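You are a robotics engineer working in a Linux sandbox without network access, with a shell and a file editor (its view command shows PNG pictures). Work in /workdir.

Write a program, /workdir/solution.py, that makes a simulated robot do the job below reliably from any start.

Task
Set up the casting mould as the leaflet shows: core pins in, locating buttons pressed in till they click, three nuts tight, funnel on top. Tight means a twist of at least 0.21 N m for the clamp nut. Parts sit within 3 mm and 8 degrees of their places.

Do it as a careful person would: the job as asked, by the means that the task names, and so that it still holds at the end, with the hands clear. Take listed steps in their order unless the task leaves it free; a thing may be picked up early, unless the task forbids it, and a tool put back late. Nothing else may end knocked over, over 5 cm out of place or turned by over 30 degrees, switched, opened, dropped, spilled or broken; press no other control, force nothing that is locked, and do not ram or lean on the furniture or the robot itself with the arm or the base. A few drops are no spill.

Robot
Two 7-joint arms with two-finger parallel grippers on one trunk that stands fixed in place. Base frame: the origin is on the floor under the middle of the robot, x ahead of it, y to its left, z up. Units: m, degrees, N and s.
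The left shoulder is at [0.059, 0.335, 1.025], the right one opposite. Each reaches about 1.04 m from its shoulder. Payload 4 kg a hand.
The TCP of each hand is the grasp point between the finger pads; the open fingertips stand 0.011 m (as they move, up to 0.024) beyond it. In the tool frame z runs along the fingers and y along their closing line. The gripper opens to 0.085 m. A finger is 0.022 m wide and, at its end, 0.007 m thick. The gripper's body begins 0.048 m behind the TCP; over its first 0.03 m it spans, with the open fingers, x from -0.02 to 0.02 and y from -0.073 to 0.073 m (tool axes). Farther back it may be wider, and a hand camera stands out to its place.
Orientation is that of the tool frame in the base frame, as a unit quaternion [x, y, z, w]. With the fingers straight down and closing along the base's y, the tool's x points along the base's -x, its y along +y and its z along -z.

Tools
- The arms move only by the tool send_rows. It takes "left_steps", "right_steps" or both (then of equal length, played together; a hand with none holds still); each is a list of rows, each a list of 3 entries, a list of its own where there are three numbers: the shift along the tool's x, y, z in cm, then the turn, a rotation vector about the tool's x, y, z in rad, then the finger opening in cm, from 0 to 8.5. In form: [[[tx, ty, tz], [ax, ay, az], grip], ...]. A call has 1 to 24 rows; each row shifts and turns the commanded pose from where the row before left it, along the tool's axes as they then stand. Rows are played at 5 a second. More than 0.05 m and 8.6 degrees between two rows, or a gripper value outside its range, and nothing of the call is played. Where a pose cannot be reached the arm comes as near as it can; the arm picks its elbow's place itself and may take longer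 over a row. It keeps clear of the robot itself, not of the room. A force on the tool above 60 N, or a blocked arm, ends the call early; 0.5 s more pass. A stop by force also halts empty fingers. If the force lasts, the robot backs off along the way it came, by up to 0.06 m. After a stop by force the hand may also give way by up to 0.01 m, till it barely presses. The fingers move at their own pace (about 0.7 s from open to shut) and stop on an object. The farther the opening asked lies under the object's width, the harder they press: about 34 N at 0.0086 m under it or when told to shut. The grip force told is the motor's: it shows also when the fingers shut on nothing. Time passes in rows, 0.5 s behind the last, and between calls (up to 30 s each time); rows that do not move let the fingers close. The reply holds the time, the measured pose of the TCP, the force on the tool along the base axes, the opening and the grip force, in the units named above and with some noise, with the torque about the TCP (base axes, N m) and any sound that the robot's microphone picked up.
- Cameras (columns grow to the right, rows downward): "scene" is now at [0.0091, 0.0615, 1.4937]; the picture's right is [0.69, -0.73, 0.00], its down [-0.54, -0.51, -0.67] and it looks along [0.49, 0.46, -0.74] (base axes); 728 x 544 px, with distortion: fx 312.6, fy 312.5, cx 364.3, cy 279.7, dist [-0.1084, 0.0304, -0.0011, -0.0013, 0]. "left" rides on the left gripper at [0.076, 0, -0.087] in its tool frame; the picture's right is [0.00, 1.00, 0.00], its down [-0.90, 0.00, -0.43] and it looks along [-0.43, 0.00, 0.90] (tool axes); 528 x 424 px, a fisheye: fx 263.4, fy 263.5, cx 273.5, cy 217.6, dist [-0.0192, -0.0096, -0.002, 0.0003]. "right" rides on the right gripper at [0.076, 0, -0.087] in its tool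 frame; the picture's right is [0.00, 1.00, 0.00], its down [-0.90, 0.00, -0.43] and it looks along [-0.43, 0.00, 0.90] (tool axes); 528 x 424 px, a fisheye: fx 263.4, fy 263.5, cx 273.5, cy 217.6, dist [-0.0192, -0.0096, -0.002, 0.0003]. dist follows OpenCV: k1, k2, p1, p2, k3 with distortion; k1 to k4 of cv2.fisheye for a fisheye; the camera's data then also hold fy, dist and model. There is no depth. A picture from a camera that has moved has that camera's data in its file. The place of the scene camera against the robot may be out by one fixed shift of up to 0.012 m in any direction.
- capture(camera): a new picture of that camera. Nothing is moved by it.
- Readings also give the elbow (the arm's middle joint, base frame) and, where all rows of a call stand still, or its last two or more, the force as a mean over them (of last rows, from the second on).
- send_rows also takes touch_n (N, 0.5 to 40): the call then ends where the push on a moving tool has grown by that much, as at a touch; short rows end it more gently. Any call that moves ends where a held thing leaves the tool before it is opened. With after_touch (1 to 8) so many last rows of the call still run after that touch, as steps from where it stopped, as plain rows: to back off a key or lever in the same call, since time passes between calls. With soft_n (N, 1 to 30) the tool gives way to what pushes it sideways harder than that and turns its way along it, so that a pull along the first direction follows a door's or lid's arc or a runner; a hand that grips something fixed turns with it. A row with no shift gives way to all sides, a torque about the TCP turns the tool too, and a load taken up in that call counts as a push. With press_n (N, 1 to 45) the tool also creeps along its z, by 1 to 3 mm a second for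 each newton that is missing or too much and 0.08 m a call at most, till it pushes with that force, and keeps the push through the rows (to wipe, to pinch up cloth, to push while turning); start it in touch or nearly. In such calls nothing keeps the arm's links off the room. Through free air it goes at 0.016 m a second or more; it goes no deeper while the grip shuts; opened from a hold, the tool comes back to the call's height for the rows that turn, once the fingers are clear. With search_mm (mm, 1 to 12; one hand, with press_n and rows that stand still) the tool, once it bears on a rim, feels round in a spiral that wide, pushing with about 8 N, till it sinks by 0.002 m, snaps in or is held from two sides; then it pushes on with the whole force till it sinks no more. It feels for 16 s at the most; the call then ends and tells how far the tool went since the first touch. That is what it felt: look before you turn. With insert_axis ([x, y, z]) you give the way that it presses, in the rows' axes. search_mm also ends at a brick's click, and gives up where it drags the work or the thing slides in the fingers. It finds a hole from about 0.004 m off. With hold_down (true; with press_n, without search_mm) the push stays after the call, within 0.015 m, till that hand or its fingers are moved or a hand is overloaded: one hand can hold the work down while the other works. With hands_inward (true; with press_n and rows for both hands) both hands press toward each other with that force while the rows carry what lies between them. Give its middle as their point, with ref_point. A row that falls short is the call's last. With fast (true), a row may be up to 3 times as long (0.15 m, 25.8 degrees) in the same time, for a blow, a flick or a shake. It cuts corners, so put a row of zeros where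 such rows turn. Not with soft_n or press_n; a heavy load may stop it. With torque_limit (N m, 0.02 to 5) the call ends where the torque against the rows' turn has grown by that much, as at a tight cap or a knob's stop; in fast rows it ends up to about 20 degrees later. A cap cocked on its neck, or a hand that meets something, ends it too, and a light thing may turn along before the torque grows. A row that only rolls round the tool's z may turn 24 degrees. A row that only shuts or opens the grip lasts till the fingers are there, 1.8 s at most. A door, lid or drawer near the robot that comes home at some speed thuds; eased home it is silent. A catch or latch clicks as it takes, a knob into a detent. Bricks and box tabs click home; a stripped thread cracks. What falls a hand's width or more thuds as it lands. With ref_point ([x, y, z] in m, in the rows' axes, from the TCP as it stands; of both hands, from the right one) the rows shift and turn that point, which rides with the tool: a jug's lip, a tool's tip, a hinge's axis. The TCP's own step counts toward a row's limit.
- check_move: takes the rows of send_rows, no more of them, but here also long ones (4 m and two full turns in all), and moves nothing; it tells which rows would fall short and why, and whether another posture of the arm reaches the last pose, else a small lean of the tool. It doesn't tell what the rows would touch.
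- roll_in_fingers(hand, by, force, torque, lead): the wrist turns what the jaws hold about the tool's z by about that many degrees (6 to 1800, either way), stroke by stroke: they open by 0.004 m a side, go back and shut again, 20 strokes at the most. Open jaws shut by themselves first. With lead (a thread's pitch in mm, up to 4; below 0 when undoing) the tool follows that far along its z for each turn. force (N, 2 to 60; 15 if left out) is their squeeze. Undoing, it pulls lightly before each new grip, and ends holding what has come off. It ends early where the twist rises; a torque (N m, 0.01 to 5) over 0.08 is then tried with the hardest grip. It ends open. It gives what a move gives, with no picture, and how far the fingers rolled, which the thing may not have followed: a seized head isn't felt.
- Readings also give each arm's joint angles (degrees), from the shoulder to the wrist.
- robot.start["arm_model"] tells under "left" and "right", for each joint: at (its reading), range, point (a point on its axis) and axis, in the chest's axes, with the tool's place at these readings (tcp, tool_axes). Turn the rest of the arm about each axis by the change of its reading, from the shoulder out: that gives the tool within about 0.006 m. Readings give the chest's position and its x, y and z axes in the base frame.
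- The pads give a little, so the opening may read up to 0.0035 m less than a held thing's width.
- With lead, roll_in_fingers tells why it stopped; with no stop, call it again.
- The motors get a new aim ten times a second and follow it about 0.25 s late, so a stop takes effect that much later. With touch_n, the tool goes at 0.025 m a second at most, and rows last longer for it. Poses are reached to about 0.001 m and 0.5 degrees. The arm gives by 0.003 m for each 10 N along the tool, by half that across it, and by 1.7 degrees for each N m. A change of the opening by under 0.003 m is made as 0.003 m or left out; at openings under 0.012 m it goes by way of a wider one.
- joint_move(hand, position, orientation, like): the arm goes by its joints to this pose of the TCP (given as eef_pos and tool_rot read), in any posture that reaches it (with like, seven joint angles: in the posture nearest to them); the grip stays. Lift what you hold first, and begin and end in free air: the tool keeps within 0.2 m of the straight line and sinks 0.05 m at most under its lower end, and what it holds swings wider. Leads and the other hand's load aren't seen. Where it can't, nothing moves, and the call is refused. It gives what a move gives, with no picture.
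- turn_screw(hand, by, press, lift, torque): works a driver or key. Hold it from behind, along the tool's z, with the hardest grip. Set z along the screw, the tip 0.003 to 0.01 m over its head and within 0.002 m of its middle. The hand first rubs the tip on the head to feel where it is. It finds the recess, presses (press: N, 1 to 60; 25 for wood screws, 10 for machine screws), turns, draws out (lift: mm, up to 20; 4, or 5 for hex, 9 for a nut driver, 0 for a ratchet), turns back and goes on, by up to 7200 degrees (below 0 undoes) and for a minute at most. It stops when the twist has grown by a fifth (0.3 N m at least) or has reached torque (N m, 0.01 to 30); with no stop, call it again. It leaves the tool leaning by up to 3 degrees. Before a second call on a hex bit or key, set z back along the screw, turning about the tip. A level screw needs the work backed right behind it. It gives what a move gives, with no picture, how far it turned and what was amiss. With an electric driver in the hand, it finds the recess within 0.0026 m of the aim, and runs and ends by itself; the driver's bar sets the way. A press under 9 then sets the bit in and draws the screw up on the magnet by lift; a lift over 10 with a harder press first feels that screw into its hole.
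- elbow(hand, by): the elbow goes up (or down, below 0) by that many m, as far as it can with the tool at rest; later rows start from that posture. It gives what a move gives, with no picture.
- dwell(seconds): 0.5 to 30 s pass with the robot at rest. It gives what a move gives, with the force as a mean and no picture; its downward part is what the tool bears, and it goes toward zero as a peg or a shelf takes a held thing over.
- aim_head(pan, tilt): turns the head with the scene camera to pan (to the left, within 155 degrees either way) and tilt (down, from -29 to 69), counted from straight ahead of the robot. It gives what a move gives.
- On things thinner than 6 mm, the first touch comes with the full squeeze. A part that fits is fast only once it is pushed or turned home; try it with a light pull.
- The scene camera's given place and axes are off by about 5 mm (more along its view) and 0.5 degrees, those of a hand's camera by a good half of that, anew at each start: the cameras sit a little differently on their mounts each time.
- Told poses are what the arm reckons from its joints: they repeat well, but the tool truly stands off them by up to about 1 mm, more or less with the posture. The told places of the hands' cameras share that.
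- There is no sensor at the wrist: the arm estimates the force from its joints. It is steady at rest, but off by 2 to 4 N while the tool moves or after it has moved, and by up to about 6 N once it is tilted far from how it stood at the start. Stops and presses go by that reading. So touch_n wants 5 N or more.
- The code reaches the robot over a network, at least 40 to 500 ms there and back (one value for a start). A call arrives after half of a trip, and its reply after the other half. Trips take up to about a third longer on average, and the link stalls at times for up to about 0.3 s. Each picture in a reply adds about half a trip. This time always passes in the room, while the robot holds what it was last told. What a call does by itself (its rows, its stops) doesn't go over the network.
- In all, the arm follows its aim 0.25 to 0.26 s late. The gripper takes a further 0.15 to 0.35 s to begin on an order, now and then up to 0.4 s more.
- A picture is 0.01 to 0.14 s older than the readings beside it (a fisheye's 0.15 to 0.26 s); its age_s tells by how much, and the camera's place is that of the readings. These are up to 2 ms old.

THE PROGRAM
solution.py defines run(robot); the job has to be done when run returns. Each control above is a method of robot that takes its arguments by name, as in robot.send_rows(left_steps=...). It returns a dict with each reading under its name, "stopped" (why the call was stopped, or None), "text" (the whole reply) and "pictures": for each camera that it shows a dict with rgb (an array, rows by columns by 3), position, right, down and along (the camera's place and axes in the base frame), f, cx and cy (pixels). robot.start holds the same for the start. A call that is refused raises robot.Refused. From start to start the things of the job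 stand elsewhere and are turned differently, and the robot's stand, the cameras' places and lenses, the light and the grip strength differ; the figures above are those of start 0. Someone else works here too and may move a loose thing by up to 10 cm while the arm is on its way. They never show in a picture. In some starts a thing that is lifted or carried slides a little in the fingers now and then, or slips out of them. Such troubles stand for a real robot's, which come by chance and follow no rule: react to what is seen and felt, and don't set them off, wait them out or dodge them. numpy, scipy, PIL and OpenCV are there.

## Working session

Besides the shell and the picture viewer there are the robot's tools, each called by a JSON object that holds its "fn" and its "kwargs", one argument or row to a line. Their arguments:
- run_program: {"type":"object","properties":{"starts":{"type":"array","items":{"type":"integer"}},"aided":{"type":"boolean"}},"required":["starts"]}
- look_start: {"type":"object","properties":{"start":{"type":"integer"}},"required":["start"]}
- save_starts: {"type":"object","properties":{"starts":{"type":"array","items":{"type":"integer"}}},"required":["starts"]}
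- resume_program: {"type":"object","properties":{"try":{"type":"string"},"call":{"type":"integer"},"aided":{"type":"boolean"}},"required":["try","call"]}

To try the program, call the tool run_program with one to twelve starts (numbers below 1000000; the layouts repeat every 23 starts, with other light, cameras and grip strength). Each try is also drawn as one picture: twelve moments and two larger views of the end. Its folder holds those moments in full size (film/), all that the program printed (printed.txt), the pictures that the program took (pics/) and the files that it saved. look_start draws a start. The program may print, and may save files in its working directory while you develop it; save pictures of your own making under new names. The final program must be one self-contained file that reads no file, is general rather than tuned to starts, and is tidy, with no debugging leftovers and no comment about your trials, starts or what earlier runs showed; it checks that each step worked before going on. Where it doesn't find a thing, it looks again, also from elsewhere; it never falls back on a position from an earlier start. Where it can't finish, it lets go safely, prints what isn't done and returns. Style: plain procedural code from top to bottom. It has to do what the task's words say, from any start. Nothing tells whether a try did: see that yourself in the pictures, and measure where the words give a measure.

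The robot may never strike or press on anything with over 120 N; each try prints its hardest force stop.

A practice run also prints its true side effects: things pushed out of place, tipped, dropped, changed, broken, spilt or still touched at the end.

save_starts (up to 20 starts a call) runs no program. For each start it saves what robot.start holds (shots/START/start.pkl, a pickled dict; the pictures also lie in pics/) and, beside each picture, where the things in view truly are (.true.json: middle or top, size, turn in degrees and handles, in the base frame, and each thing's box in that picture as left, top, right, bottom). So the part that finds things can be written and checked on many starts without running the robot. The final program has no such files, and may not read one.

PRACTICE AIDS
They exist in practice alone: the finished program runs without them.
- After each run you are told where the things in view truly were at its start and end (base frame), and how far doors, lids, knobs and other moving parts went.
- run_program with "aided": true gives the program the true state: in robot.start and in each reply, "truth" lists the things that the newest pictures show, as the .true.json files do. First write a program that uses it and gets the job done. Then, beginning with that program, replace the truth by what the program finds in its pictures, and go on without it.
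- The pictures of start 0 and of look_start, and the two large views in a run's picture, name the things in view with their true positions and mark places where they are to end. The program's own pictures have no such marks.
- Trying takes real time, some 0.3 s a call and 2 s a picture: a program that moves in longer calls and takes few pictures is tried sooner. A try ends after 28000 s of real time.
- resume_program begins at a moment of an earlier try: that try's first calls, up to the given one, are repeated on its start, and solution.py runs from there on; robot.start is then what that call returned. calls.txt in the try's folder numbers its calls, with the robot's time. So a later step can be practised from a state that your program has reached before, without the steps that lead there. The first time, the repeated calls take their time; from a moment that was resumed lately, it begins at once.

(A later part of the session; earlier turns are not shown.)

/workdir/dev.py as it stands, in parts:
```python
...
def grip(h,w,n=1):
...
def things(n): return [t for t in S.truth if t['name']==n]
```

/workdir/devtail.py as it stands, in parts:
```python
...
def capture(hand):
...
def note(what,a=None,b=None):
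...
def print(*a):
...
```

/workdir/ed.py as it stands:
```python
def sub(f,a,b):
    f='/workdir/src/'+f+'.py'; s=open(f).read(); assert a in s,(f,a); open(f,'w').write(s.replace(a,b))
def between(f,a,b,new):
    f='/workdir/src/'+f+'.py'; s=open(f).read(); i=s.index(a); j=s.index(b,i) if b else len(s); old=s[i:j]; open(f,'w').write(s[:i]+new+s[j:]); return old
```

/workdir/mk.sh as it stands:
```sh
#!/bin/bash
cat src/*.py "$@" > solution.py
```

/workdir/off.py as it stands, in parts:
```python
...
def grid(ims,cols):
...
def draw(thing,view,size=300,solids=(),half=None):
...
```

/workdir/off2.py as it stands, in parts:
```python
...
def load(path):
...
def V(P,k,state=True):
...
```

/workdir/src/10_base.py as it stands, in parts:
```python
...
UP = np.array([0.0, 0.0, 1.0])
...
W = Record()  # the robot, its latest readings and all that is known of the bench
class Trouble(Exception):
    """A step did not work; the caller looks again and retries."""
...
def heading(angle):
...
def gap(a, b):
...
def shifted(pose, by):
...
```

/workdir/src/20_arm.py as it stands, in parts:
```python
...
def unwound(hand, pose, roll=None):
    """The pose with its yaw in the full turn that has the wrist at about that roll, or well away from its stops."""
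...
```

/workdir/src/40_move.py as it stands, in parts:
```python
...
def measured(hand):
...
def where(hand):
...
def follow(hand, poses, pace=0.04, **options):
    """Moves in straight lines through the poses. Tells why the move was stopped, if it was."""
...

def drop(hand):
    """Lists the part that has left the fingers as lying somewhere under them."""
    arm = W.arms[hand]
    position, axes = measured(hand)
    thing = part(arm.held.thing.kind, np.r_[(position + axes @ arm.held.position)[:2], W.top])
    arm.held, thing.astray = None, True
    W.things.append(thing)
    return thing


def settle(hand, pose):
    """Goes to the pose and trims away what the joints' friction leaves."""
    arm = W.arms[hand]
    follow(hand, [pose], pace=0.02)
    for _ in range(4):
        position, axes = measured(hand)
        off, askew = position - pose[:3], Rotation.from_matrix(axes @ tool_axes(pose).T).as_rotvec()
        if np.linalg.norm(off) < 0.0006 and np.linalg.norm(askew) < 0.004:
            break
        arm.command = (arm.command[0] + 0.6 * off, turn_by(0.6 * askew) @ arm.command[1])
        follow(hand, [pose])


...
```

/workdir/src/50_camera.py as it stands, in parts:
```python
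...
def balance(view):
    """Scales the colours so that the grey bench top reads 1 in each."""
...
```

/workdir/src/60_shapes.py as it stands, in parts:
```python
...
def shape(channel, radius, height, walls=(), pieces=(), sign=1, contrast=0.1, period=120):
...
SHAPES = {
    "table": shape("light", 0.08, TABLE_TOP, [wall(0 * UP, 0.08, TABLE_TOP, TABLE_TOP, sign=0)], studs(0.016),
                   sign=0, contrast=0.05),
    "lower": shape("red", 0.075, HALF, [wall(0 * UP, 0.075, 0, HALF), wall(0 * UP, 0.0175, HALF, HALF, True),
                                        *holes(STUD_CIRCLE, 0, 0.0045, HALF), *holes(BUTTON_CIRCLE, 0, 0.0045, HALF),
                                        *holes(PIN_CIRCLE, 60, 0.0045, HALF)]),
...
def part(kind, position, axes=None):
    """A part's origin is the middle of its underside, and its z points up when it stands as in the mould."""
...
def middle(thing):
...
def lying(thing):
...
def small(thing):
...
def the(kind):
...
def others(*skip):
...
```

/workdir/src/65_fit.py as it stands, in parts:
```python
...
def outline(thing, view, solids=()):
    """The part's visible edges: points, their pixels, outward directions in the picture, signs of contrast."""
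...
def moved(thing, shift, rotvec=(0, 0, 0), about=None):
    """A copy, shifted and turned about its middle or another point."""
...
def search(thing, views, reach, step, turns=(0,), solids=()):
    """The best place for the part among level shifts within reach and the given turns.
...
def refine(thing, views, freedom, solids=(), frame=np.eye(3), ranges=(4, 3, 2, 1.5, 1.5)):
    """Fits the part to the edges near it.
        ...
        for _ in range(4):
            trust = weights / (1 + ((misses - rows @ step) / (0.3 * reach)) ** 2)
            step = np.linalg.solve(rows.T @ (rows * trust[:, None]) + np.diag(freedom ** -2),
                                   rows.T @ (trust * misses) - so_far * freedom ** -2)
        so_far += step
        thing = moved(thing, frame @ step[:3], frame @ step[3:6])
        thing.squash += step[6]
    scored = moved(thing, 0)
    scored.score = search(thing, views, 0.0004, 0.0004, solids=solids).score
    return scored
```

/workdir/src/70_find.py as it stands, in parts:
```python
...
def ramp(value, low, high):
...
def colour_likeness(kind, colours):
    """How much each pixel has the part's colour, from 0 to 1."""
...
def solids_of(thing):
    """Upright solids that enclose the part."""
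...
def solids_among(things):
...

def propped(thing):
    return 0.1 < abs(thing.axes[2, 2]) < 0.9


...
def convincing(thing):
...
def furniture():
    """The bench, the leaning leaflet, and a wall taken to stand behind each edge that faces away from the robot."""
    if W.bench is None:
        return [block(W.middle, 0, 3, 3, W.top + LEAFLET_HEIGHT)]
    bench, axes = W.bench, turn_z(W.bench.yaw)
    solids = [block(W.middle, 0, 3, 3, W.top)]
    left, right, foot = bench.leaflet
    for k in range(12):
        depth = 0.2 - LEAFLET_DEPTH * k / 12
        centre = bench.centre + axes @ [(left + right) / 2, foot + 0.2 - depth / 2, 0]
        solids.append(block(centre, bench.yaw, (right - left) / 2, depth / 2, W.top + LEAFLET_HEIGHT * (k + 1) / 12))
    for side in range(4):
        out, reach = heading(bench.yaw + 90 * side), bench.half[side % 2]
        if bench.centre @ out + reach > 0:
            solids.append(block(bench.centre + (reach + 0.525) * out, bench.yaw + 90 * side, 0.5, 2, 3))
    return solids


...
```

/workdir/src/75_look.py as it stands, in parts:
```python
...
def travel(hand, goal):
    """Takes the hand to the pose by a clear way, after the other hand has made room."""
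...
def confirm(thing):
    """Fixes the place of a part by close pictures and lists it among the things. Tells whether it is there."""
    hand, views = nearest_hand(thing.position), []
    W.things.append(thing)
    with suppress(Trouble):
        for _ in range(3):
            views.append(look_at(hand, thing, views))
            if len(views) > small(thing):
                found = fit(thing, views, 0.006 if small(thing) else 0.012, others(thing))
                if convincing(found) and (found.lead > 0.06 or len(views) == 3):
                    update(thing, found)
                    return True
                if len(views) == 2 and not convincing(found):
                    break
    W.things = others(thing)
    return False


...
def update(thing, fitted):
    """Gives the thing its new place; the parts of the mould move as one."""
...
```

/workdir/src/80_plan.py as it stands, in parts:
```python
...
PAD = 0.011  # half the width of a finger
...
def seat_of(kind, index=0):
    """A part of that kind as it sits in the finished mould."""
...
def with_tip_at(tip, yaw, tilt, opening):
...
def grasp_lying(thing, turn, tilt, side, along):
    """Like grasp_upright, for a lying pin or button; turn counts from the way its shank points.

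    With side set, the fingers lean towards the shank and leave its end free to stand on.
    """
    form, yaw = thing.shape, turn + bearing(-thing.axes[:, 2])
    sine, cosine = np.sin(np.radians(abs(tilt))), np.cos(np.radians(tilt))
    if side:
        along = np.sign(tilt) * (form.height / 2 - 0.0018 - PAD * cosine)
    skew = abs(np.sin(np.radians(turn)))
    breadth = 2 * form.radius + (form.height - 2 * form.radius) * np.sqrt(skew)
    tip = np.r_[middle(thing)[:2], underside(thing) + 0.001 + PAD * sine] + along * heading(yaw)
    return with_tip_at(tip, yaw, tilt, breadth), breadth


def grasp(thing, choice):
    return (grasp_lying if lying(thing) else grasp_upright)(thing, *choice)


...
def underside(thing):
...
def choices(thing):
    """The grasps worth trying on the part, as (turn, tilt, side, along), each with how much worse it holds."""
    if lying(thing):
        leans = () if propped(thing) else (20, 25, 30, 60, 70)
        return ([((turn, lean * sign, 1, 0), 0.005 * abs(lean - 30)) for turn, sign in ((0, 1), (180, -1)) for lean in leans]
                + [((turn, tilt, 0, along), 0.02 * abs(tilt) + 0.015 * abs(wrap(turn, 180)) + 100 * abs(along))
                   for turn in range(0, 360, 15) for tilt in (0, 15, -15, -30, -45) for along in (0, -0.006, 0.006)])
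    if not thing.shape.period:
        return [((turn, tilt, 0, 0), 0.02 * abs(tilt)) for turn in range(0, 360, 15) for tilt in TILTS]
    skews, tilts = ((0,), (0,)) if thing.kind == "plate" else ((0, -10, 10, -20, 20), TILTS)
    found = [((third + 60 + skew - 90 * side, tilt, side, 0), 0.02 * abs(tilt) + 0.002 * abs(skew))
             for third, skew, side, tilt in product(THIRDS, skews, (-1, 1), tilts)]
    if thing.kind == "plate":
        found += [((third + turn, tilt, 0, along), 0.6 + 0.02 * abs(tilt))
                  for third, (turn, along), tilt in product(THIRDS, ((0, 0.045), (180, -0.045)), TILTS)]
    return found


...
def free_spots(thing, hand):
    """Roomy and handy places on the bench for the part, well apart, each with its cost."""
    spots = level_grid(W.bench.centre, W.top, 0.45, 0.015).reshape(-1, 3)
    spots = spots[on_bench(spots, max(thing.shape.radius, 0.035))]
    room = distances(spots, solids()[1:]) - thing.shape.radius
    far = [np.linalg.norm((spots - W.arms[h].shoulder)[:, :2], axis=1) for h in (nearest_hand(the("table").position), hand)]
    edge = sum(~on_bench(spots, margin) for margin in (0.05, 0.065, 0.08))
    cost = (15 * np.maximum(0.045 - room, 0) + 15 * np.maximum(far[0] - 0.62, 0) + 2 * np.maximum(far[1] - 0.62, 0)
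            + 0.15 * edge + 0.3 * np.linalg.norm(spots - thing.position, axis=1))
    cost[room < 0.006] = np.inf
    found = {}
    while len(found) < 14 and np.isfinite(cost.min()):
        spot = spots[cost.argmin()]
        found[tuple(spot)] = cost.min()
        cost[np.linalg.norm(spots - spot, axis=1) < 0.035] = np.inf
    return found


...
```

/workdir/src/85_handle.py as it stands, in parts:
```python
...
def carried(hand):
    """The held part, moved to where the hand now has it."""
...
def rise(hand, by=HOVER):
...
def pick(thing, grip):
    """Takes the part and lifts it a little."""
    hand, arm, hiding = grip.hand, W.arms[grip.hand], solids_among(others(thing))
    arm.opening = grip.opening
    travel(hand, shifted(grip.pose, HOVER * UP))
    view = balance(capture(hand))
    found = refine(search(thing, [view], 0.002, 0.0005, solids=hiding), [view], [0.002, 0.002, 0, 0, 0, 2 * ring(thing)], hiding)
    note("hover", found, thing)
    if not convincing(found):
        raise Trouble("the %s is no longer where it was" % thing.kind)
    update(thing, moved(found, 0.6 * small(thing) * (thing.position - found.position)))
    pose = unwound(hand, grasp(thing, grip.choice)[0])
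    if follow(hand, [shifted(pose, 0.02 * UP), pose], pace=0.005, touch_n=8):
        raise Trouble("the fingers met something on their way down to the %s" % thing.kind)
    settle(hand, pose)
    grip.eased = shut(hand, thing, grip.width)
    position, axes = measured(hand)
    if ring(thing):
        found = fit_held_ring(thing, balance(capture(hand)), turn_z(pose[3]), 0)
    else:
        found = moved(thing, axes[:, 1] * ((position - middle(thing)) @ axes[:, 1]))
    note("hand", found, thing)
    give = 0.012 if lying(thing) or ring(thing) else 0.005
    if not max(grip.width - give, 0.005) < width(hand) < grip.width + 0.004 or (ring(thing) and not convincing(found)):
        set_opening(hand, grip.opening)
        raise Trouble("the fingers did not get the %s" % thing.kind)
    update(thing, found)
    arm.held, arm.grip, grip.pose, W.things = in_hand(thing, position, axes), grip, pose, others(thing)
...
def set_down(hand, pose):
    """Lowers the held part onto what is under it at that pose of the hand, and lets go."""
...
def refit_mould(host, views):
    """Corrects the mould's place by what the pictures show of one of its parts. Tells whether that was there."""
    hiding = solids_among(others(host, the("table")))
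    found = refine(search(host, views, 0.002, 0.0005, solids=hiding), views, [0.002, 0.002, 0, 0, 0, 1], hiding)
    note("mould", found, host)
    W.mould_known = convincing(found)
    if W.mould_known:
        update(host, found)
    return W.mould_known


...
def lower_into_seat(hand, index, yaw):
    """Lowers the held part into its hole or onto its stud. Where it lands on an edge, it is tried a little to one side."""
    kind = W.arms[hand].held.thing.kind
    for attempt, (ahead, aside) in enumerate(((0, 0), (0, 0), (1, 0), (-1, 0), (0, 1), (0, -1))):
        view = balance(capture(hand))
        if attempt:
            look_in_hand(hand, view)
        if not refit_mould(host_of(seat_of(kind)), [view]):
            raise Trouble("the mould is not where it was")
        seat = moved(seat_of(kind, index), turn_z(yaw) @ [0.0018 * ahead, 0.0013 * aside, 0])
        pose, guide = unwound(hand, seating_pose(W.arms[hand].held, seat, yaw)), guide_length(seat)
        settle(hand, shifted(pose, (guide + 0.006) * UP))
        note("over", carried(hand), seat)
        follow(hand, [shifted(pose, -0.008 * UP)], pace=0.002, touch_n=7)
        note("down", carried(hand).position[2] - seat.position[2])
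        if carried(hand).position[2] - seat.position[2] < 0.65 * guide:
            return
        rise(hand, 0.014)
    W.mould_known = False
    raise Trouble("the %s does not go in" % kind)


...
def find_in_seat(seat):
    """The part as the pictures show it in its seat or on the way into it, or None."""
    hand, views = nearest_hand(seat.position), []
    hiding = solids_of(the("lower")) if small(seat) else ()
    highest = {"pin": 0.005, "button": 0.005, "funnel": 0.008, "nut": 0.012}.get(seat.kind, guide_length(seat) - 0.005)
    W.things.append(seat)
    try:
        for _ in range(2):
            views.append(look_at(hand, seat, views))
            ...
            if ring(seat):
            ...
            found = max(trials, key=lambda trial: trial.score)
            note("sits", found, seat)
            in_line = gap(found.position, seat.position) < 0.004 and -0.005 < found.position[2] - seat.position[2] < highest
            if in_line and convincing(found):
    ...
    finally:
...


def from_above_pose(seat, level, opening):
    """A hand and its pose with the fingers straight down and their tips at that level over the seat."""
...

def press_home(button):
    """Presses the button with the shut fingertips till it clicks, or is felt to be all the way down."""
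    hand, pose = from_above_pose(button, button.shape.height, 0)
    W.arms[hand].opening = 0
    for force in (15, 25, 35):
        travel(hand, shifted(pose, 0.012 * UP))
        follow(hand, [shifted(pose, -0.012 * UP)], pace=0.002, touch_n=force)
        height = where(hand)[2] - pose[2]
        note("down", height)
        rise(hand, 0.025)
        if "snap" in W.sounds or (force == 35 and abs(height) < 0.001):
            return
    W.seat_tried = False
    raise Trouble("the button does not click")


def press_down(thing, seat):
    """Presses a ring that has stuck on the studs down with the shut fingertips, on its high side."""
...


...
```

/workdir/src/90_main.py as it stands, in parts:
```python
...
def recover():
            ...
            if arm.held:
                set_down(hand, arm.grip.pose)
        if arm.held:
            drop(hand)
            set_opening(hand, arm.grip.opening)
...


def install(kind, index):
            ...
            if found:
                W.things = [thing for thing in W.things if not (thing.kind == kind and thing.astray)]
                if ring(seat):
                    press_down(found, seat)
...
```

```bash
cd /workdir && cat > p_.py <<'E'
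from ed import *
sub('70_find','(reach + 0.525) * out','(reach + 0.5) * out')
sub('70_find','''def propped(thing):''','''def resemblance(thing, views, solids=()):
    """How well what lies within a turned part's outline matches its metal or colour, from 0 to 1."""
    marks = []
    for view in views:
        pixels, inside = outline(thing, view, solids).pixels, np.zeros_like(view.usable)
        if len(pixels) > 4:
            cv2.fillConvexPoly(inside, cv2.convexHull(pixels.round().astype(np.int32)), 1)
            colours = view.rgb[(inside & view.usable) > 0]
            if thing.kind == "button":
                grey = (np.ptp(colours, axis=1) < 0.3 * colours.max(1)) & (colours.mean(1) > 0.3)
                usual, highlight = np.percentile(colours.min(1), [50, 99])
                marks.append(ramp(grey.mean(), 0.3, 0.55) * ramp(highlight / (usual + 0.01), 1.2, 1.6))
            else:
                marks.append(ramp(colour_likeness(thing.kind, colours).mean(), 0, 0.15 if thing.kind == "funnel" else 0.3))
    return 1.0 if thing.shape.period else float(np.mean(marks or [0]))


def propped(thing):''')
E
python p_.py; cat > t_a.py <<'E'
from off2 import *
import re
ims=[]
SH=Record(**vars(SHAPES['button'])); SH.channel='steel'; SH.sign=1; SH.contrast=0.1
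_ch=channel
def channel(view,name):
    return -_ch(view,'red') if name=='steel' else _ch(view,name)
import off; off.channel=channel
for run in sorted(glob.glob('runs/035*')):
    P=load(run); out=[]
    for k,c in enumerate(P):
        if 'find_in_seat' in c['tag'] and c['things'][-1][0]=='button':
            v=V(P,k); seat=W.things[-1]; hid=solids_of(the('lower'))
            T=[t for t in c['truth'] if t['name']=='locating button' and gap(t['centre'],seat.position)<0.002 and t['tilt']<10]
            lifts=np.arange(-0.002,0.013,0.001)
            a=max((search(moved(seat,l*UP),[v],0.001,0.0005,solids=hid) for l in lifts),key=lambda t:t.score)
            s2=moved(seat,0); s2.shape=SH
            b=max((search(moved(s2,l*UP),[v],0.001,0.0005,solids=hid) for l in lifts),key=lambda t:t.score)
            out.append('%d %s %.2f(%.0f) %.2f(%.0f) r%.2f'%(k,'T' if T else 'F',a.score,1000*(a.position-seat.position)[2],b.score,1000*(b.position-seat.position)[2],resemblance(b,[v],hid)))
            ims.append(draw(b,v,150,hid,half=45))
    print(run[-2:],' | '.join(out))
cv2.imwrite('v/a.png',grid(ims,10))
E
python t_a.py
```

```text
23 48 T 0.49(0) 0.30(-2) r1.00 | 58 F 0.30(5) 0.12(12) r0.00 | 59 F 0.29(6) 0.12(5) r0.00 | 69 F 0.32(3) 0.12(9) r0.00 | 73 F 0.30(-2) 0.15(9) r0.00
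24 48 T 0.37(-1) 0.33(-2) r1.00 | 61 T 0.44(-2) 0.34(-2) r1.00 | 72 T 0.41(-1) 0.42(-2) r1.00
25 50 T 0.43(-2) 0.23(-2) r1.00 | 58 T 0.53(0) 0.36(-2) r1.00 | 66 T 0.47(1) 0.28(-2) r1.00
26 49 T 0.48(-2) 0.43(-2) r1.00 | 62 T 0.49(3) 0.35(-2) r1.00
28 49 T 0.43(-2) 0.41(-2) r1.00 | 60 T 0.61(-1) 0.19(0) r0.98 | 71 T 0.46(-1) 0.26(-2) r1.00
31 68 T 0.40(4) 0.23(-2) r1.00 | 76 T 0.48(-2) 0.46(-2) r1.00 | 84 T 0.56(-2) 0.27(-2) r1.00
32 54 T 0.46(-2) 0.41(-2) r1.00 | 67 T 0.54(3) 0.19(-1) r1.00 | 78 T 0.40(-1) 0.29(-2) r1.00
34 49 T 0.37(2) 0.39(-2) r1.00 | 57 T 0.57(-1) 0.24(-2) r1.00 | 72 T 0.47(-1) 0.29(-2) r1.00
37 55 T 0.49(-2) 0.29(2) r1.00 | 63 T 0.52(1) 0.35(-2) r1.00 | 90 F 0.44(2) 0.06(12) r0.00
41 50 T 0.37(-2) 0.29(-2) r1.00 | 58 T 0.46(-1) 0.21(0) r1.00 | 72 F 0.43(1) 0.18(-2) r0.15
```

View /workdir/v/a.png

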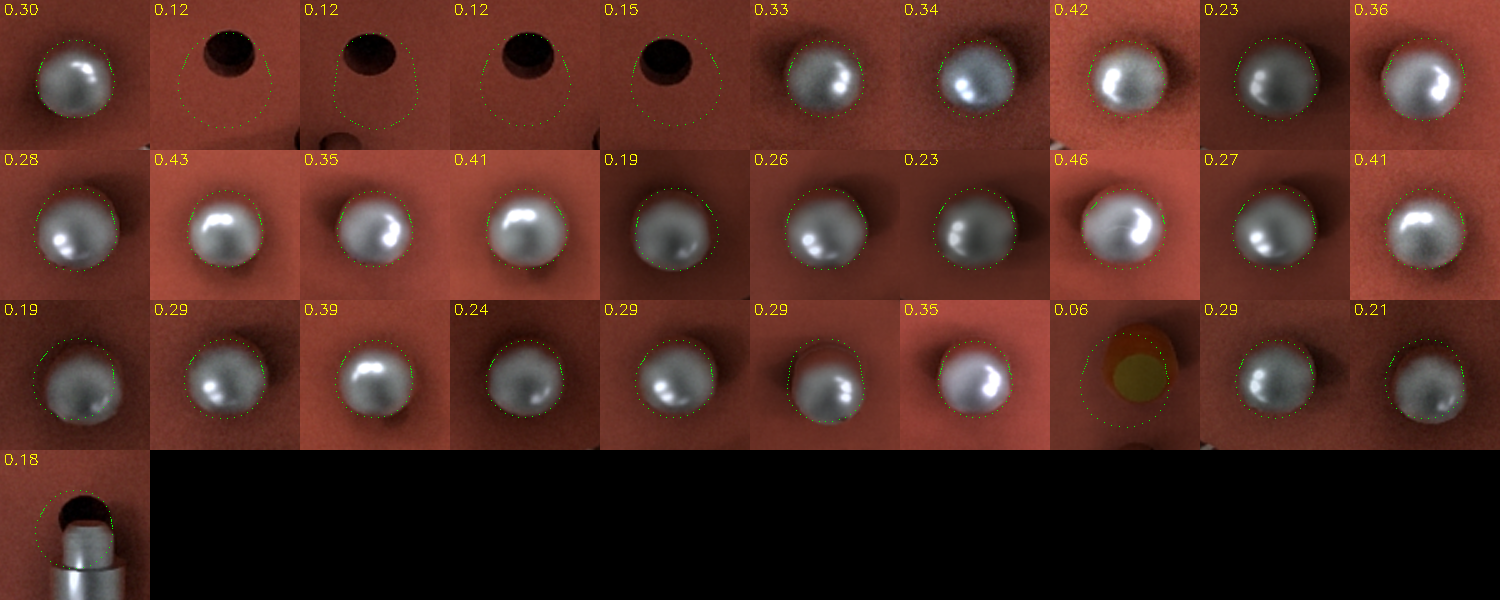

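```bash
cd /workdir && cat > t_a.py <<'E'
from off2 import *
ims=[]
for run in sorted(glob.glob('runs/035*')+glob.glob('runs/030*')):
    if not glob.glob(run+'/pics.pkl'): continue
    P=load(run); out=[]
    for k,c in enumerate(P):
        if 'find_in_seat' in c['tag'] and c['things'][-1][0]=='funnel':
            v=V(P,k); seat=W.things[-1]
            T=[t for t in c['truth'] if t['name']=='pouring funnel' and gap(t['centre'],seat.position)<0.004 and t['tilt']<10]
            lifts=np.arange(-0.002,0.016,0.001)
            a=max((search(moved(seat,l*UP),[v],0.001,0.0005) for l in lifts),key=lambda t:t.score)
            out.append('%d %s %.2f(%.0f) r%.2f'%(k,'T' if T else 'F',a.score,1000*(a.position-seat.position)[2],resemblance(a,[v])))
            ims.append(draw(a,v,200))
        if 'lower_into' in c['tag'] and c['held'] and c['held'][0]=='funnel':
            v=V(P,k); host=the('plate'); tcp,ax=c['tool']; f=part('funnel',tcp+ax@c['held'][1],ax@c['held'][2])
            r=[]
            for hid in (solids_among(others(host,the('table'))),solids_among(others(host,the('table'))+[f])):
                a=refine(search(host,[v],0.002,0.0005,solids=hid),[v],[0.002,0.002,0,0,0,1],hid); r.append('%.2f n%d d%s'%(a.score,len(outline(a,v,hid).points),((a.position-host.position)*1000).round(1)[:2]))
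            out.append('%d held %s'%(k,r)); ims.append(draw(a,v,200,hid))
    print(run[5:],' | '.join(out))
cv2.imwrite('v/a.png',grid(ims[:35],7))
E
python t_a.py
```

```text
030_start1 
030_start11 
030_start18 
030_start22 
030_start3 
030_start9 
035_start23 
035_start24 105 held ['0.37 n85 d[-0.5 -2.8]', '0.49 n29 d[-0.3 -2.5]'] | 108 F 0.21(-1) r0.04 | 109 F 0.16(-2) r0.09 | 112 held ['0.41 n86 d[-0.2 -0. ]', '0.55 n29 d[-0.4  0.5]']
035_start25 98 held ['0.34 n74 d[-0.6  0.7]', '0.53 n27 d[-0.6  0.7]'] | 101 F 0.25(-1) r0.05 | 102 F 0.16(11) r0.16 | 105 held ['0.43 n85 d[-0.3  0.8]', '0.54 n30 d[-0.4  0.8]'] | 108 F 0.17(-2) r0.05 | 109 F 0.29(15) r0.07 | 112 held ['0.35 n84 d[ 0.4 -1.4]', '0.49 n29 d[ 0.3 -1.4]'] | 115 F 0.19(12) r0.03 | 116 F 0.26(3) r0.09 | 123 held ['0.52 n84 d[0. 0.]', '0.59 n30 d[ 0.1 -0. ]'] | 124 T 0.85(0) r1.00
035_start26 
035_start28 103 held ['0.45 n82 d[-0.6  0.8]', '0.58 n38 d[-0.5  0.7]'] | 106 F 0.20(-2) r0.03 | 107 F 0.27(15) r0.07 | 110 held ['0.50 n82 d[0.9 0.1]', '0.62 n38 d[1.  0.2]'] | 113 F 0.17(-2) r0.02 | 114 F 0.21(1) r0.04 | 117 held ['0.48 n82 d[0.1 0.1]', '0.60 n38 d[0.  0.2]'] | 120 F 0.17(-2) r0.01 | 121 F 0.21(6) r0.07 | 124 held ['0.44 n82 d[-1.1 -0.4]', '0.58 n38 d[-1.  -0.5]']
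035_start31 113 held ['0.46 n82 d[ 0.6 -0.2]', '0.60 n38 d[ 0.6 -0.1]'] | 116 F 0.18(-2) r0.02 | 117 F 0.13(0) r0.04 | 120 held ['0.42 n86 d[-0.   0.1]', '0.58 n29 d[0.  0.2]'] | 123 F 0.18(-1) r0.03 | 124 F 0.14(-2) r0.06 | 127 held ['0.48 n83 d[ 0.4 -0.2]', '0.62 n38 d[ 0.4 -0.1]'] | 130 F 0.20(-1) r0.01 | 131 F 0.19(-1) r0.03 | 134 held ['0.42 n86 d[-0.2  0.1]', '0.58 n30 d[-0.3  0.1]']
035_start32 107 held ['0.44 n82 d[-0.8 -0.4]', '0.58 n36 d[-0.8 -0.4]'] | 110 F 0.15(-2) r0.03 | 111 F 0.18(15) r0.11 | 114 held ['0.39 n86 d[0.4 0. ]', '0.55 n31 d[0.3 0. ]'] | 117 F 0.19(-1) r0.02 | 118 F 0.26(15) r0.07 | 121 held ['0.44 n81 d[-0.9 -0.1]', '0.57 n34 d[-0.7 -0.4]'] | 124 F 0.15(9) r0.02 | 125 F 0.18(8) r0.09 | 128 held ['0.46 n83 d[ 0.2 -0.4]', '0.58 n38 d[ 0.1 -0.5]']
035_start34 105 held ['0.29 n76 d[0.4 0.5]', '0.55 n28 d[0.3 0.4]'] | 108 F 0.23(-2) r0.04 | 109 F 0.16(-2) r0.06 | 112 held ['0.43 n86 d[0.4 0.5]', '0.54 n31 d[0.3 0.4]'] | 115 F 0.18(-1) r0.02 | 116 F 0.24(15) r0.06 | 119 held ['0.31 n76 d[-0.5 -1. ]', '0.53 n28 d[-0.5 -1. ]'] | 122 F 0.28(2) r0.03
035_start37 
035_start41 
```

View /workdir/v/a.png

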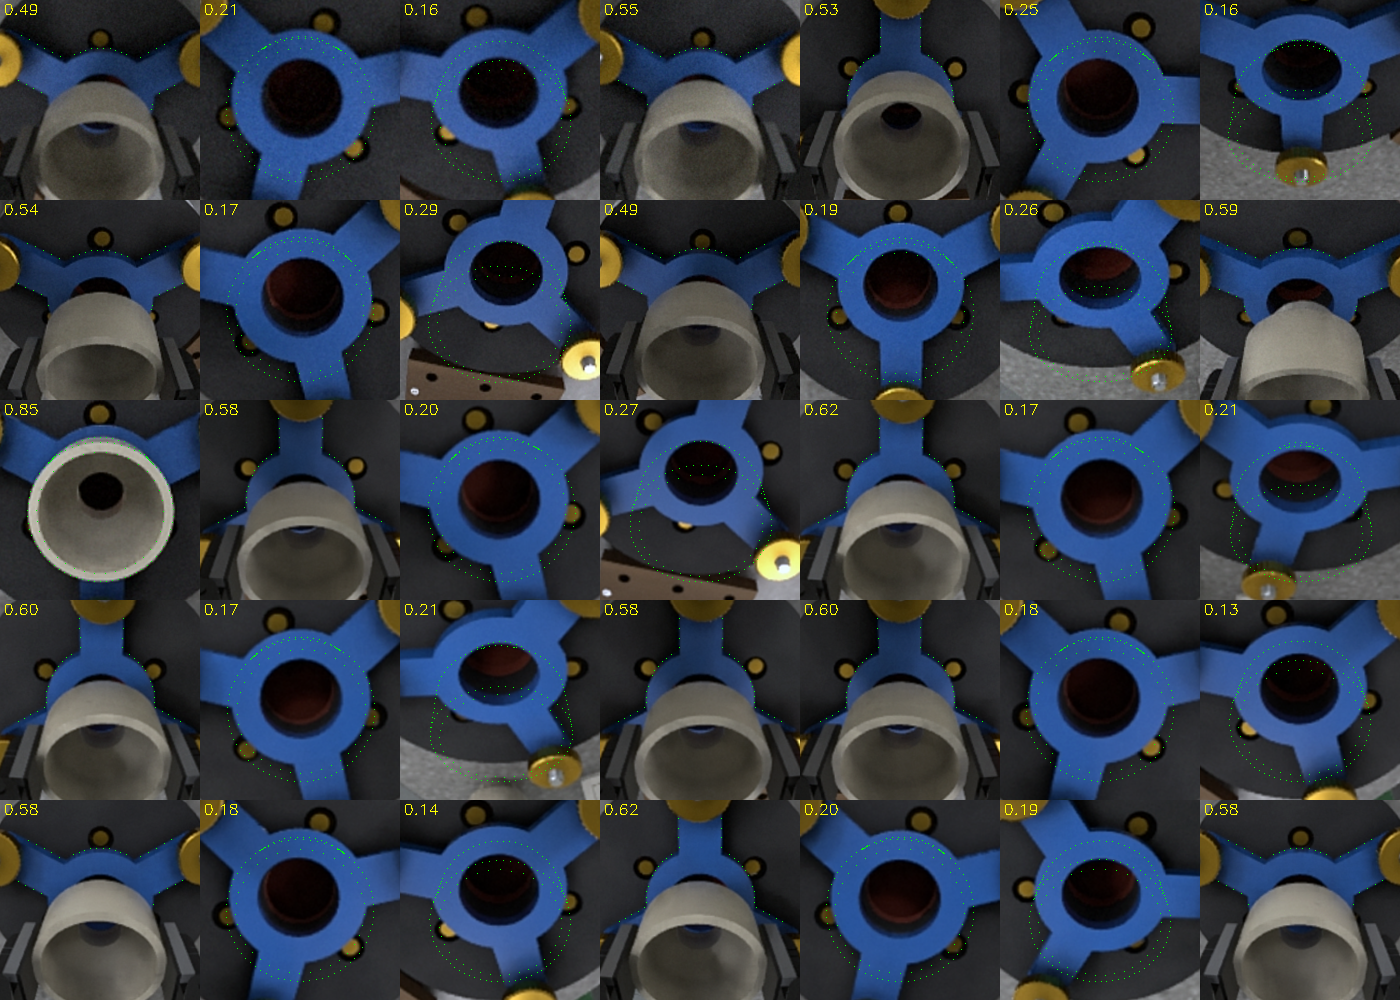

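```bash
cd /workdir && cat > p_.py <<'E'
from ed import *
sub('65_fit','''    scored.score = search(thing, views, 0.0004, 0.0004, solids=solids).score
''','''    scored.score = search(thing, views, 0.0004, 0.0004, solids=solids).score * resemblance(thing, views, solids)
''')
sub('70_find','''    marks = []
    for view in views:
        pixels, inside''','''    marks = []
    for view in () if thing.shape.period else views:
        pixels, inside''')
# confirm: not on top of another known thing
sub('75_look','''                if convincing(found) and (found.lead''','''                if any(np.linalg.norm(middle(found) - middle(other)) < 0.008 for other in others(thing) if small(other)):
                    break
                if convincing(found) and (found.lead''')
# lying grasps
between('80_plan','''    if side:
        along = np.sign(tilt)''','''def grasp(thing''','''    if side:
        centre = middle(thing) + np.sign(tilt) * (form.height / 2 - 0.0018 - PAD * cosine) * heading(yaw)
    else:
        along += np.sign(tilt) * PAD * (cosine - (1 - abs(tilt) / 45) ** 2)
        centre = middle(thing) + 0.0018 * thing.axes[:, 2] + along * heading(yaw)
    skew = abs(np.sin(np.radians(turn)))
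    breadth = 2 * form.radius + (form.height - 2 * form.radius) * np.sqrt(skew)
    return with_tip_at(np.r_[centre[:2], underside(thing) + 0.001 + PAD * sine], yaw, tilt, breadth), breadth


''')
sub('80_plan','''(20, 25, 30, 60, 70)''','''(20, 24, 30, 60, 70)''')
sub('80_plan','''0.005 * abs(lean - 30))''','''0.1 * (lean == 30))''')
sub('80_plan','''for margin in (0.05, 0.065, 0.08))''','''for margin in (0.05, 0.065, 0.08, 0.1, 0.12))''')
sub('80_plan','''+ 0.15 * edge +''','''+ 0.12 * edge +''')
# pick
between('85_handle','''    view = balance(capture(hand))
    found = refine(search(thing, [view], 0.002''','''    grip.eased = shut''','''    view = balance(capture(hand))
    found = thing if small(thing) else touch_up(thing, [view], hiding)
    note("hover", found, thing)
    if not convincing(found) or resemblance(found, [view], hiding) < 0.4:
        raise Trouble("the %s is no longer where it was" % thing.kind)
    update(thing, found)
    pose = unwound(hand, grasp(thing, grip.choice)[0])
    deeper = 0.004 * (lying(thing) and not propped(thing))
    if follow(hand, [shifted(pose, 0.02 * UP), shifted(pose, -deeper * UP)], pace=0.003 if deeper else 0.005, touch_n=7):
        note("felt", where(hand)[2] - pose[2])
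        if not deeper or where(hand)[2] > pose[2] + 0.0015:
            raise Trouble("the fingers met something on their way down to the %s" % thing.kind)
        pose[2] = where(hand)[2] + 0.0007
    settle(hand, pose)
''')
sub('70_find','''def resemblance(''','''def touch_up(thing, views, hiding):
    """Fits an upright part whose place is known to a millimetre or two."""
    rough = search(thing, views, 0.002, 0.0005, solids=hiding)
    return refine(rough, views, [0.002, 0.002, 0, 0, 0, 1.5 * (thing.shape.period > 0)], hiding)


def resemblance(''')
between('85_handle','''    hiding = solids_among(others(host, the("table")))''','''    if W.mould_known:''','''    loads = [carried(hand) for hand in W.hands if W.arms[hand].held]
    found = touch_up(host, views, solids_among(others(host, the("table")) + loads))
    note("mould", found, host)
    W.mould_known = convincing(found) or found.score > 0.38
''')
sub('85_handle','''        if attempt:
            look_in_hand''','''        if attempt and not small(seat_of(kind)):
            look_in_hand''')
sub('85_handle','''< 0.65 * guide:''','''< 0.65 * guide or "snap" in W.sounds:''')
sub('85_handle','''            note("sits", found, seat)
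''','''            found.score *= resemblance(found, views, hiding)
            note("sits", found, seat)
''')
between('85_handle','''def press_home''','''def press_down''','''def press_home(button):
    """Presses the button with the shut fingertips, harder each time, till it clicks."""
    hand, pose = from_above_pose(button, button.shape.height, 0)
    W.arms[hand].opening = 0
    for force in (15, 25, 35):
        travel(hand, shifted(pose, 0.012 * UP))
        follow(hand, [shifted(pose, -0.012 * UP)], pace=0.002, touch_n=force)
        note("down", where(hand)[2] - pose[2])
        rise(hand, 0.025)
        if "snap" in W.sounds:
            return
    W.seat_tried = False
    raise Trouble("the button does not click")


''')
sub('90_main','''                W.things = [thing for thing in W.things if not (thing.kind == kind and thing.astray)]
                if ring''','''                W.things = [thing for thing in W.things if not (thing.kind == kind and thing.astray)]
                if ring''')
E
python p_.py; grep -n "astray" src/*.py | cut -c1-170
```

```text
src/40_move.py:69:    arm.held, thing.astray = None, True
src/60_shapes.py:90:                  score=0.0, squash=0.0, seated=kind == "table", astray=False, handled=False, failures=0)
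src/75_look.py:70:    hiding = solids(thing, *[other for other in W.things if other.astray or (other.seated and thing.seated)])
src/75_look.py:166:    if not thing.astray:
src/75_look.py:178:    for thing in sorted(loose, key=lambda thing: (not thing.astray, thing.failures, not thing.handled, -thing.score)):
src/85_handle.py:239:    thing.astray = True
src/90_main.py:75:                W.things = [thing for thing in W.things if not (thing.kind == kind and thing.astray)]
```

```bash
cd /workdir && cat > p_.py <<'E'
from ed import *
between('40_move','''def drop(hand):''','''def settle''','''def lose(kind, place):
    """Lists a part as lying somewhere near the place."""
    thing = part(kind, np.r_[place[:2], W.top])
    thing.astray = True
    W.things.append(thing)
    return thing


def drop(hand):
    """Takes note that the held part has left the fingers."""
    arm = W.arms[hand]
    position, axes = measured(hand)
    held, arm.held = arm.held, None
    return lose(held.thing.kind, position + axes @ held.position)


''')
sub('85_handle','''    W.seat_tried = False
    raise Trouble("the button does not click")''','''    W.seat_tried = False
    lose("button", button.position)
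    raise Trouble("the button does not click")''')
sub('90_main','''                set_down(hand, arm.grip.pose)
''','''                set_down(hand, arm.grip.pose)
                W.seat_tried = False
''')
E
python p_.py; grep -h -o "^[a-z]* [0-9]: .*" runs/03[05]*/printed.txt | sed 's/ [0-9]:/:/' | cut -c1-70 | sort | uniq -c | sort -rn; grep -l slipped runs/0[23]*/printed.txt; grep -h "left the tool" runs/*/printed.txt | cut -c1-200 | head
```

```text
     20 funnel: the mould is not where it was
     15 lower: the lower does not go over the studs
      3 upper: the upper does not go over the studs
      3 upper: the upper does not go down the studs
      3 button: the fingers did not get the button
      3 button: the button slipped out of the fingers
      3 button: the button does not click
      3 button: no hand can take the button
      3 button: no clear way for the left hand
      2 nut: the fingers met something on their way down to the nut
      2 button: no loose button was where it had been seen
      1 upper: the upper slipped out of the fingers
      1 pin: the pin is no longer where it was
      1 button: the right hand did not get there: it fell short
      1 button: the button is no longer where it was
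      1 button: no clear way for the right hand
runs/027_start22/printed.txt
runs/029_start22/printed.txt
runs/035_start24/printed.txt
runs/035_start26/printed.txt
runs/035_start41/printed.txt
<run_path>.Trouble: the left hand did not get there: stopped in row 5 (left hand): the held thing left the tool; the commanded pose is now the measured one
down [435.1 503.8 906.6  80.    0.6] w0.0 F [ 0.4  1.8 -1. ] T [-0.19, 0.24, 0.04] stopped in row 5 (left hand): the held thing left the tool; the commanded pose is now the measured one
shut [389.8 589.8 895.4 257.8 -45.2] w0.0 F [-0.6  0.8 -0.5] T [0.14, 0.22, -0.04] stopped in row 1 (left hand): the held thing left the tool; the commanded pose is now the measured one
   ! 60 send_rows None stopped in row 4 (left hand): the held thing left the tool; the commanded pose is now the measured one
   ! 82 send_rows None stopped in row 4 (left hand): the held thing left the tool; the commanded pose is now the measured one
   ! 83 send_rows None stopped in row 3 (left hand): the held thing left the tool; the commanded pose is now the measured one
   ! 86 send_rows None stopped in row 3 (left hand): the held thing left the tool; the commanded pose is now the measured one
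   ! 266 send_rows None stopped in row 3 (right hand): the held thing left the tool; the commanded pose is now the measured one
   ! 276 send_rows None stopped in row 9 (right hand): the held thing left the tool; the commanded pose is now the measured one
   ! 442 send_rows None stopped in row 1 (right hand): the held thing left the tool; the commanded pose is now the measured one
```

```bash
cd /workdir && (time python t_plan.py 0 1 2 3 4 5 6 7 8 9 10 11 > v/plan1.txt 2>&1 &  python t_plan.py 12 13 14 15 16 17 18 19 20 21 22 > v/plan2.txt 2>&1; wait) 2>&1 | tail -3; cat v/plan1.txt v/plan2.txt
```

```text
real	1m42.070s
user	1m40.678s
sys	0m0.067s
== 0 1 | low Lse0(0.0) | pin Lse0(0.0) ,Lse0(0.7) ,Lse0(0.0) | but Lla0/330(0.9) Lst30(0.2) Lse0(0.2) ,Lla0/180(0.6) Lst30(0.2) Lse0(0.2) ,Lla0/0(0.1) Lst30(0.2) Lse0(0.2) | upp Lse0(0.0) | pla Lse0(0.5) | nut Lse10(0.4) ,Lse-10(0.2) ,Lse0(0.0) | fun Lse0(0.1) 5s
== 1 1 | low Rse0(0.0) | pin Rse10(0.2) ,Rse0(0.0) ,Rse10(0.2) | but Rst24(0.0) Rse0(0.2) ,Rst24(0.3) Rse0(0.2) ,Rla0/0(0.2) Rst24(0.0) Rse0(0.2) | upp Rse0(0.0) | pla Rse10a(1.1) | nut Rse0(0.0) ,Rse0(0.2) ,Rse20(0.6) | fun Rse0(0.1) 4s
== 2 2 | low Rse-10(0.2) | pin Lst-40(1.4) Rse0(0.0) ,Rse0(0.1) ,Rse0(0.1) | but Lst-60(0.7) Rse0(0.2) ,Rst24(0.6) Rse0(0.2) ,Rse0(0.2) | upp Rse-20(0.5) | pla Lst-10a(2.4) Rse0a(0.8) | nut Rse0(0.3) ,Rse0(0.0) ,Rse0(0.1) | fun Rse0(0.3) 7s
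== 3 2 | low Rse-10(0.2) | pin Rse0(0.1) ,Rse0(0.1) ,Rse0(0.1) | but Rst24(1.0) Rse0(0.2) ,Rst24(1.0) Rse0(0.2) ,Rst24(0.9) Rse0(0.2) | upp Rse-20(0.5) | pla Lst-20a(2.6) Rse0(0.7) | nut Rse0(0.0) ,Rse0(0.0) ,Rse20(0.5) | fun Rse0(0.1) 6s
== 4 2 | low Rse-10(0.2) | pin Rse0(0.1) ,Rse0(0.0) ,Rse0(0.3) | but Rla0/0(0.7) Rst24(0.9) Rse0(0.2) ,Rst24(0.9) Rse0(0.2) ,Rla0/180(0.6) Rst30(0.9) Rse0(0.2) | upp Rse-20(0.5) | pla Lst-30a(3.1) Rse-10a(0.9) | nut Rse0(0.0) ,Rse0(0.2) ,Rse0(0.0) | fun Rse0(0.2) 12s
== 5 2 | low Rse-10(0.2) | pin Rse0(0.1) ,Rse-20(1.1) ,Rse0(0.0) | but Rla0/75(2.6) Lst24(0.6) Rse0(0.2) ,Lst-60(0.7) Rse0(0.2) ,Rst30(0.8) Rse0(0.2) | upp Rse-20(0.5) | pla Lst-10a(2.4) Rse0a(0.8) | nut Rse0(0.0) ,Rse10(0.3) ,Rse0(0.0) | fun Rse0(0.1) 10s
== 6 2 | low Rse10(0.2) | pin Rse0(0.1) ,Rse0(0.0) ,Rse0(0.1) | but Rst24(1.1) Rse0(0.2) ,Lla0/135(2.0) Lst24(0.6) Rse0(0.2) ,Rst24(1.2) Rse0(0.2) | upp Rse-20(0.5) | pla Lst-30a(2.9) Rse-10a(0.9) | nut Rse0(0.2) ,Rse-10(0.2) ,Rse0(0.0) | fun Rse0(0.1) 9s
== 7 2 | low Rse-10(0.2) | pin Rse0(0.0) ,Rse0(0.1) ,Rse0(0.0) | but Rst30(1.0) Rse0(0.2) ,Rst30(0.8) Rse0(0.2) ,Rla0/165(1.1) Rst24(0.9) Rse0(0.2) | upp Rse-20(0.5) | pla Lst-10a(2.4) Rse0a(0.8) | nut Rse10(0.2) ,Rse10(0.3) ,Rse0(0.0) | fun Rse0(0.1) 10s
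== 8 2 | low Rse-10(0.2) | pin Rse-20(1.1) ,Rse0(0.1) ,Rse0(0.0) | but FAIL [-329.29 -155.39] ,Rst-60(1.3) Rse0(0.2) ,Lst24(0.6) Rse0(0.2) | upp Rse-20(0.5) | pla Lst0a(2.3) Rse0a(0.8) | nut Rse0(0.0) ,Rse-10(0.2) ,Rse10(0.2) | fun Rse0(0.1) 8s
== 9 2 | low Rse-10(0.2) | pin Rse0(0.1) ,Rse-20(1.1) ,Rse0(0.0) | but Rla0/60(2.0) Lst30(1.1) Rse0(0.3) ,Lla0/60(1.9) Rst-60(0.8) Rse0(0.3) ,Lla0/180(0.9) Rst-60(0.8) Rse0(0.3) | upp Rse-20(0.5) | pla Lse-10a(2.1) | nut Rse0(0.1) ,Rse-10(0.2) ,Rse0(0.0) | fun Rse0(0.1) 15s
== 10 2 | low Rse-10(0.2) | pin Rse0(0.0) ,Rse0(0.1) ,Rse0(0.0) | but Rst24(1.4) Rse0(0.2) ,Rst24(0.7) Rse0(0.2) ,Rst24(0.8) Rse0(0.2) | upp Rse-20(0.5) | pla Lst-10a(2.4) Rse0(0.7) | nut Rse0(0.0) ,Rse0(0.0) ,Rse10(0.4) | fun Rse20(0.5) 7s
== 11 2 | low Rse-10(0.2) | pin Rse0(0.1) ,Rse0(0.0) ,Rse-10(0.2) | but Lst-60(0.8) Rse0(0.3) ,Lst24(0.7) Rse0(0.3) ,Rla0/150(1.6) Rst-60(0.9) Rse0(0.2) | upp Rse-20(0.5) | pla Lst-30a(2.8) Rse0a(0.8) | nut Rse20(0.5) ,Rse0(0.0) ,Rse0(0.0) | fun Rse10(0.3) 10s
== 12 2 | low Rse-10(0.2) | pin Lst30(1.2) Rse0(0.0) ,Rse-20(1.1) ,Rse0(0.0) | but Rla0/225(1.7) Lst24(0.6) Rse0(0.2) ,Rst24(0.8) Rse0(0.2) ,Lst-60(0.8) Rse0(0.2) | upp Rse-20(0.5) | pla Lst-10a(2.4) Rse0(0.7) | nut Rse10(0.3) ,Rse0(0.0) ,Rse0(0.0) | fun Rse0(0.1) 11s
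== 13 2 | low Rse-10(0.2) | pin Rse0(0.0) ,Rse0(0.1) ,Rse0(0.0) | but Lst-60(0.6) Rse0(0.2) ,Rla0/210(1.8) Lst24(0.6) Rse0(0.2) ,Rst-60(0.9) Rse0(0.2) | upp Rse-20(0.5) | pla Lst-10a(2.4) Rse0(0.7) | nut Rse0(0.0) ,Rse10(0.3) ,Rse10(0.2) | fun Rse0(0.1) 10s
== 14 2 | low Rse-10(0.2) | pin Rse0(0.1) ,Rse0(0.0) ,Rse0(0.1) | but Lla-15/180(2.3) Lst24(0.7) Rse0(0.2) ,Lst24(0.7) Rse0(0.2) ,Lst24(1.4) Rse0(0.2) | upp Rse-20(0.5) | pla Lst0a(2.2) Rse0a(0.8) | nut Rse0(0.1) ,Rse0(0.1) ,Rse10(0.2) | fun Rse0(0.1) 8s
== 15 2 | low Rse-10(0.2) | pin Rse0(0.0) ,Rse0(0.0) ,Rse0(0.1) | but Rse0(0.2) ,Rla0/210(1.8) Lst24(0.7) Rse0(0.2) ,Rla-15/0(1.3) Lst24(0.6) Rse0(0.3) | upp Rse-20(0.5) | pla Lst-30a(2.8) Rse0a(0.8) | nut Rse10(0.2) ,Rse10(0.2) ,Rse0(0.0) | fun Rse0(0.1) 11s
== 16 2 | low Rse-10(0.2) | pin Rse-20(1.0) ,Rse0(0.1) ,Rse0(0.2) | but Lst24(0.9) Rse0(0.2) ,Rst-60(0.6) Rse0(0.2) ,Rst24(0.7) Rse0(0.2) | upp Rse-20(0.5) | pla Lst-10a(2.4) Rse0a(0.8) | nut Rse0(0.0) ,Rse-10(0.3) ,Rse0(0.0) | fun Rse0(0.1) 6s
== 17 1 | low Rse0(0.0) | pin Rse0(0.1) ,Rse0(0.1) ,Rse0(0.3) | but Rst24(0.4) Rse0(0.2) ,Rst24(0.2) Rse0(0.2) ,Rla0/0(0.3) Rst24(0.0) Rse0(0.2) | upp Rse0(0.0) | pla Rse0(0.5) | nut Rse0(0.0) ,Rse0(0.0) ,Rse10(0.3) | fun Rse0(0.1) 4s
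== 18 2 | low Rse-10(0.2) | pin Rse0(0.0) ,Rse0(0.2) ,Rse-10(0.3) | but Rst24(0.5) Rse0(0.2) ,Rst24(0.5) Rse0(0.2) ,Rst24(0.5) Rse0(0.2) | upp Rse-20(0.5) | pla Rst-50a(3.3) Rse0(0.6) | nut Rse0(0.0) ,Rse0(0.1) ,Rse10(0.2) | fun Rse0(0.1) 6s
== 19 2 | low Rse-10(0.2) | pin Rse0(0.0) ,Rse0(0.0) ,Rse0(0.1) | but Lla0/30(1.4) Lst24(0.7) Rse0(0.2) ,Rla0/0(0.9) Lst24(0.7) Rse0(0.2) | upp Rse-20(0.5) | pla Lst0(2.0) Rse-10a(0.9) | nut Rse0(0.0) ,Rse0(0.0) ,Rse0(0.0) | fun Rse10(0.3) 13s
== 20 2 | low Rse-10(0.2) | pin Rse-20(1.1) ,Rse0(0.0) ,Rse0(0.0) | but Lst24(0.9) Rse0(0.2) ,Lst24(0.7) Rse0(0.2) | upp Rse-20(0.5) | pla Lst20a(2.6) Rse-10a(0.9) | nut Rse10(0.2) ,Rse0(0.1) ,Rse0(0.0) | fun Rse0(0.1) 7s
== 21 2 | low Rse-10(0.2) | pin Rse0(0.0) ,Rse0(0.0) ,Rse0(0.1) | but Rst24(0.9) Rse0(0.2) ,Rst24(1.0) Rse0(0.2) ,Rla0/0(0.8) Rst24(0.9) Rse0(0.2) | upp Rse-20(0.5) | pla Lst-10a(2.4) Rse0a(0.8) | nut Rse0(0.0) ,Rse0(0.1) ,Rse20(0.4) | fun Rse0(0.1) 10s
== 22 1 | low Lse0(0.0) | pin Lse0(0.7) ,Lse0(0.0) ,Lse0(0.0) | but Lla0/180(0.2) Lst30(0.2) Lse0(0.2) ,Lla0/150(0.7) Lst30(0.3) Lse0(0.2) ,Lla0/0(0.1) Lst30(0.3) Lse0(0.2) | upp Lse0(0.0) | pla Lse0(0.5) | nut Lse0(0.2) ,Lse20(0.5) ,Lse20(0.4) | fun Lse0(0.1) 7s
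```

```bash
cd /workdir && ./mk.sh devtail.py && python -c "import solution"
```

```text
(no output)
```

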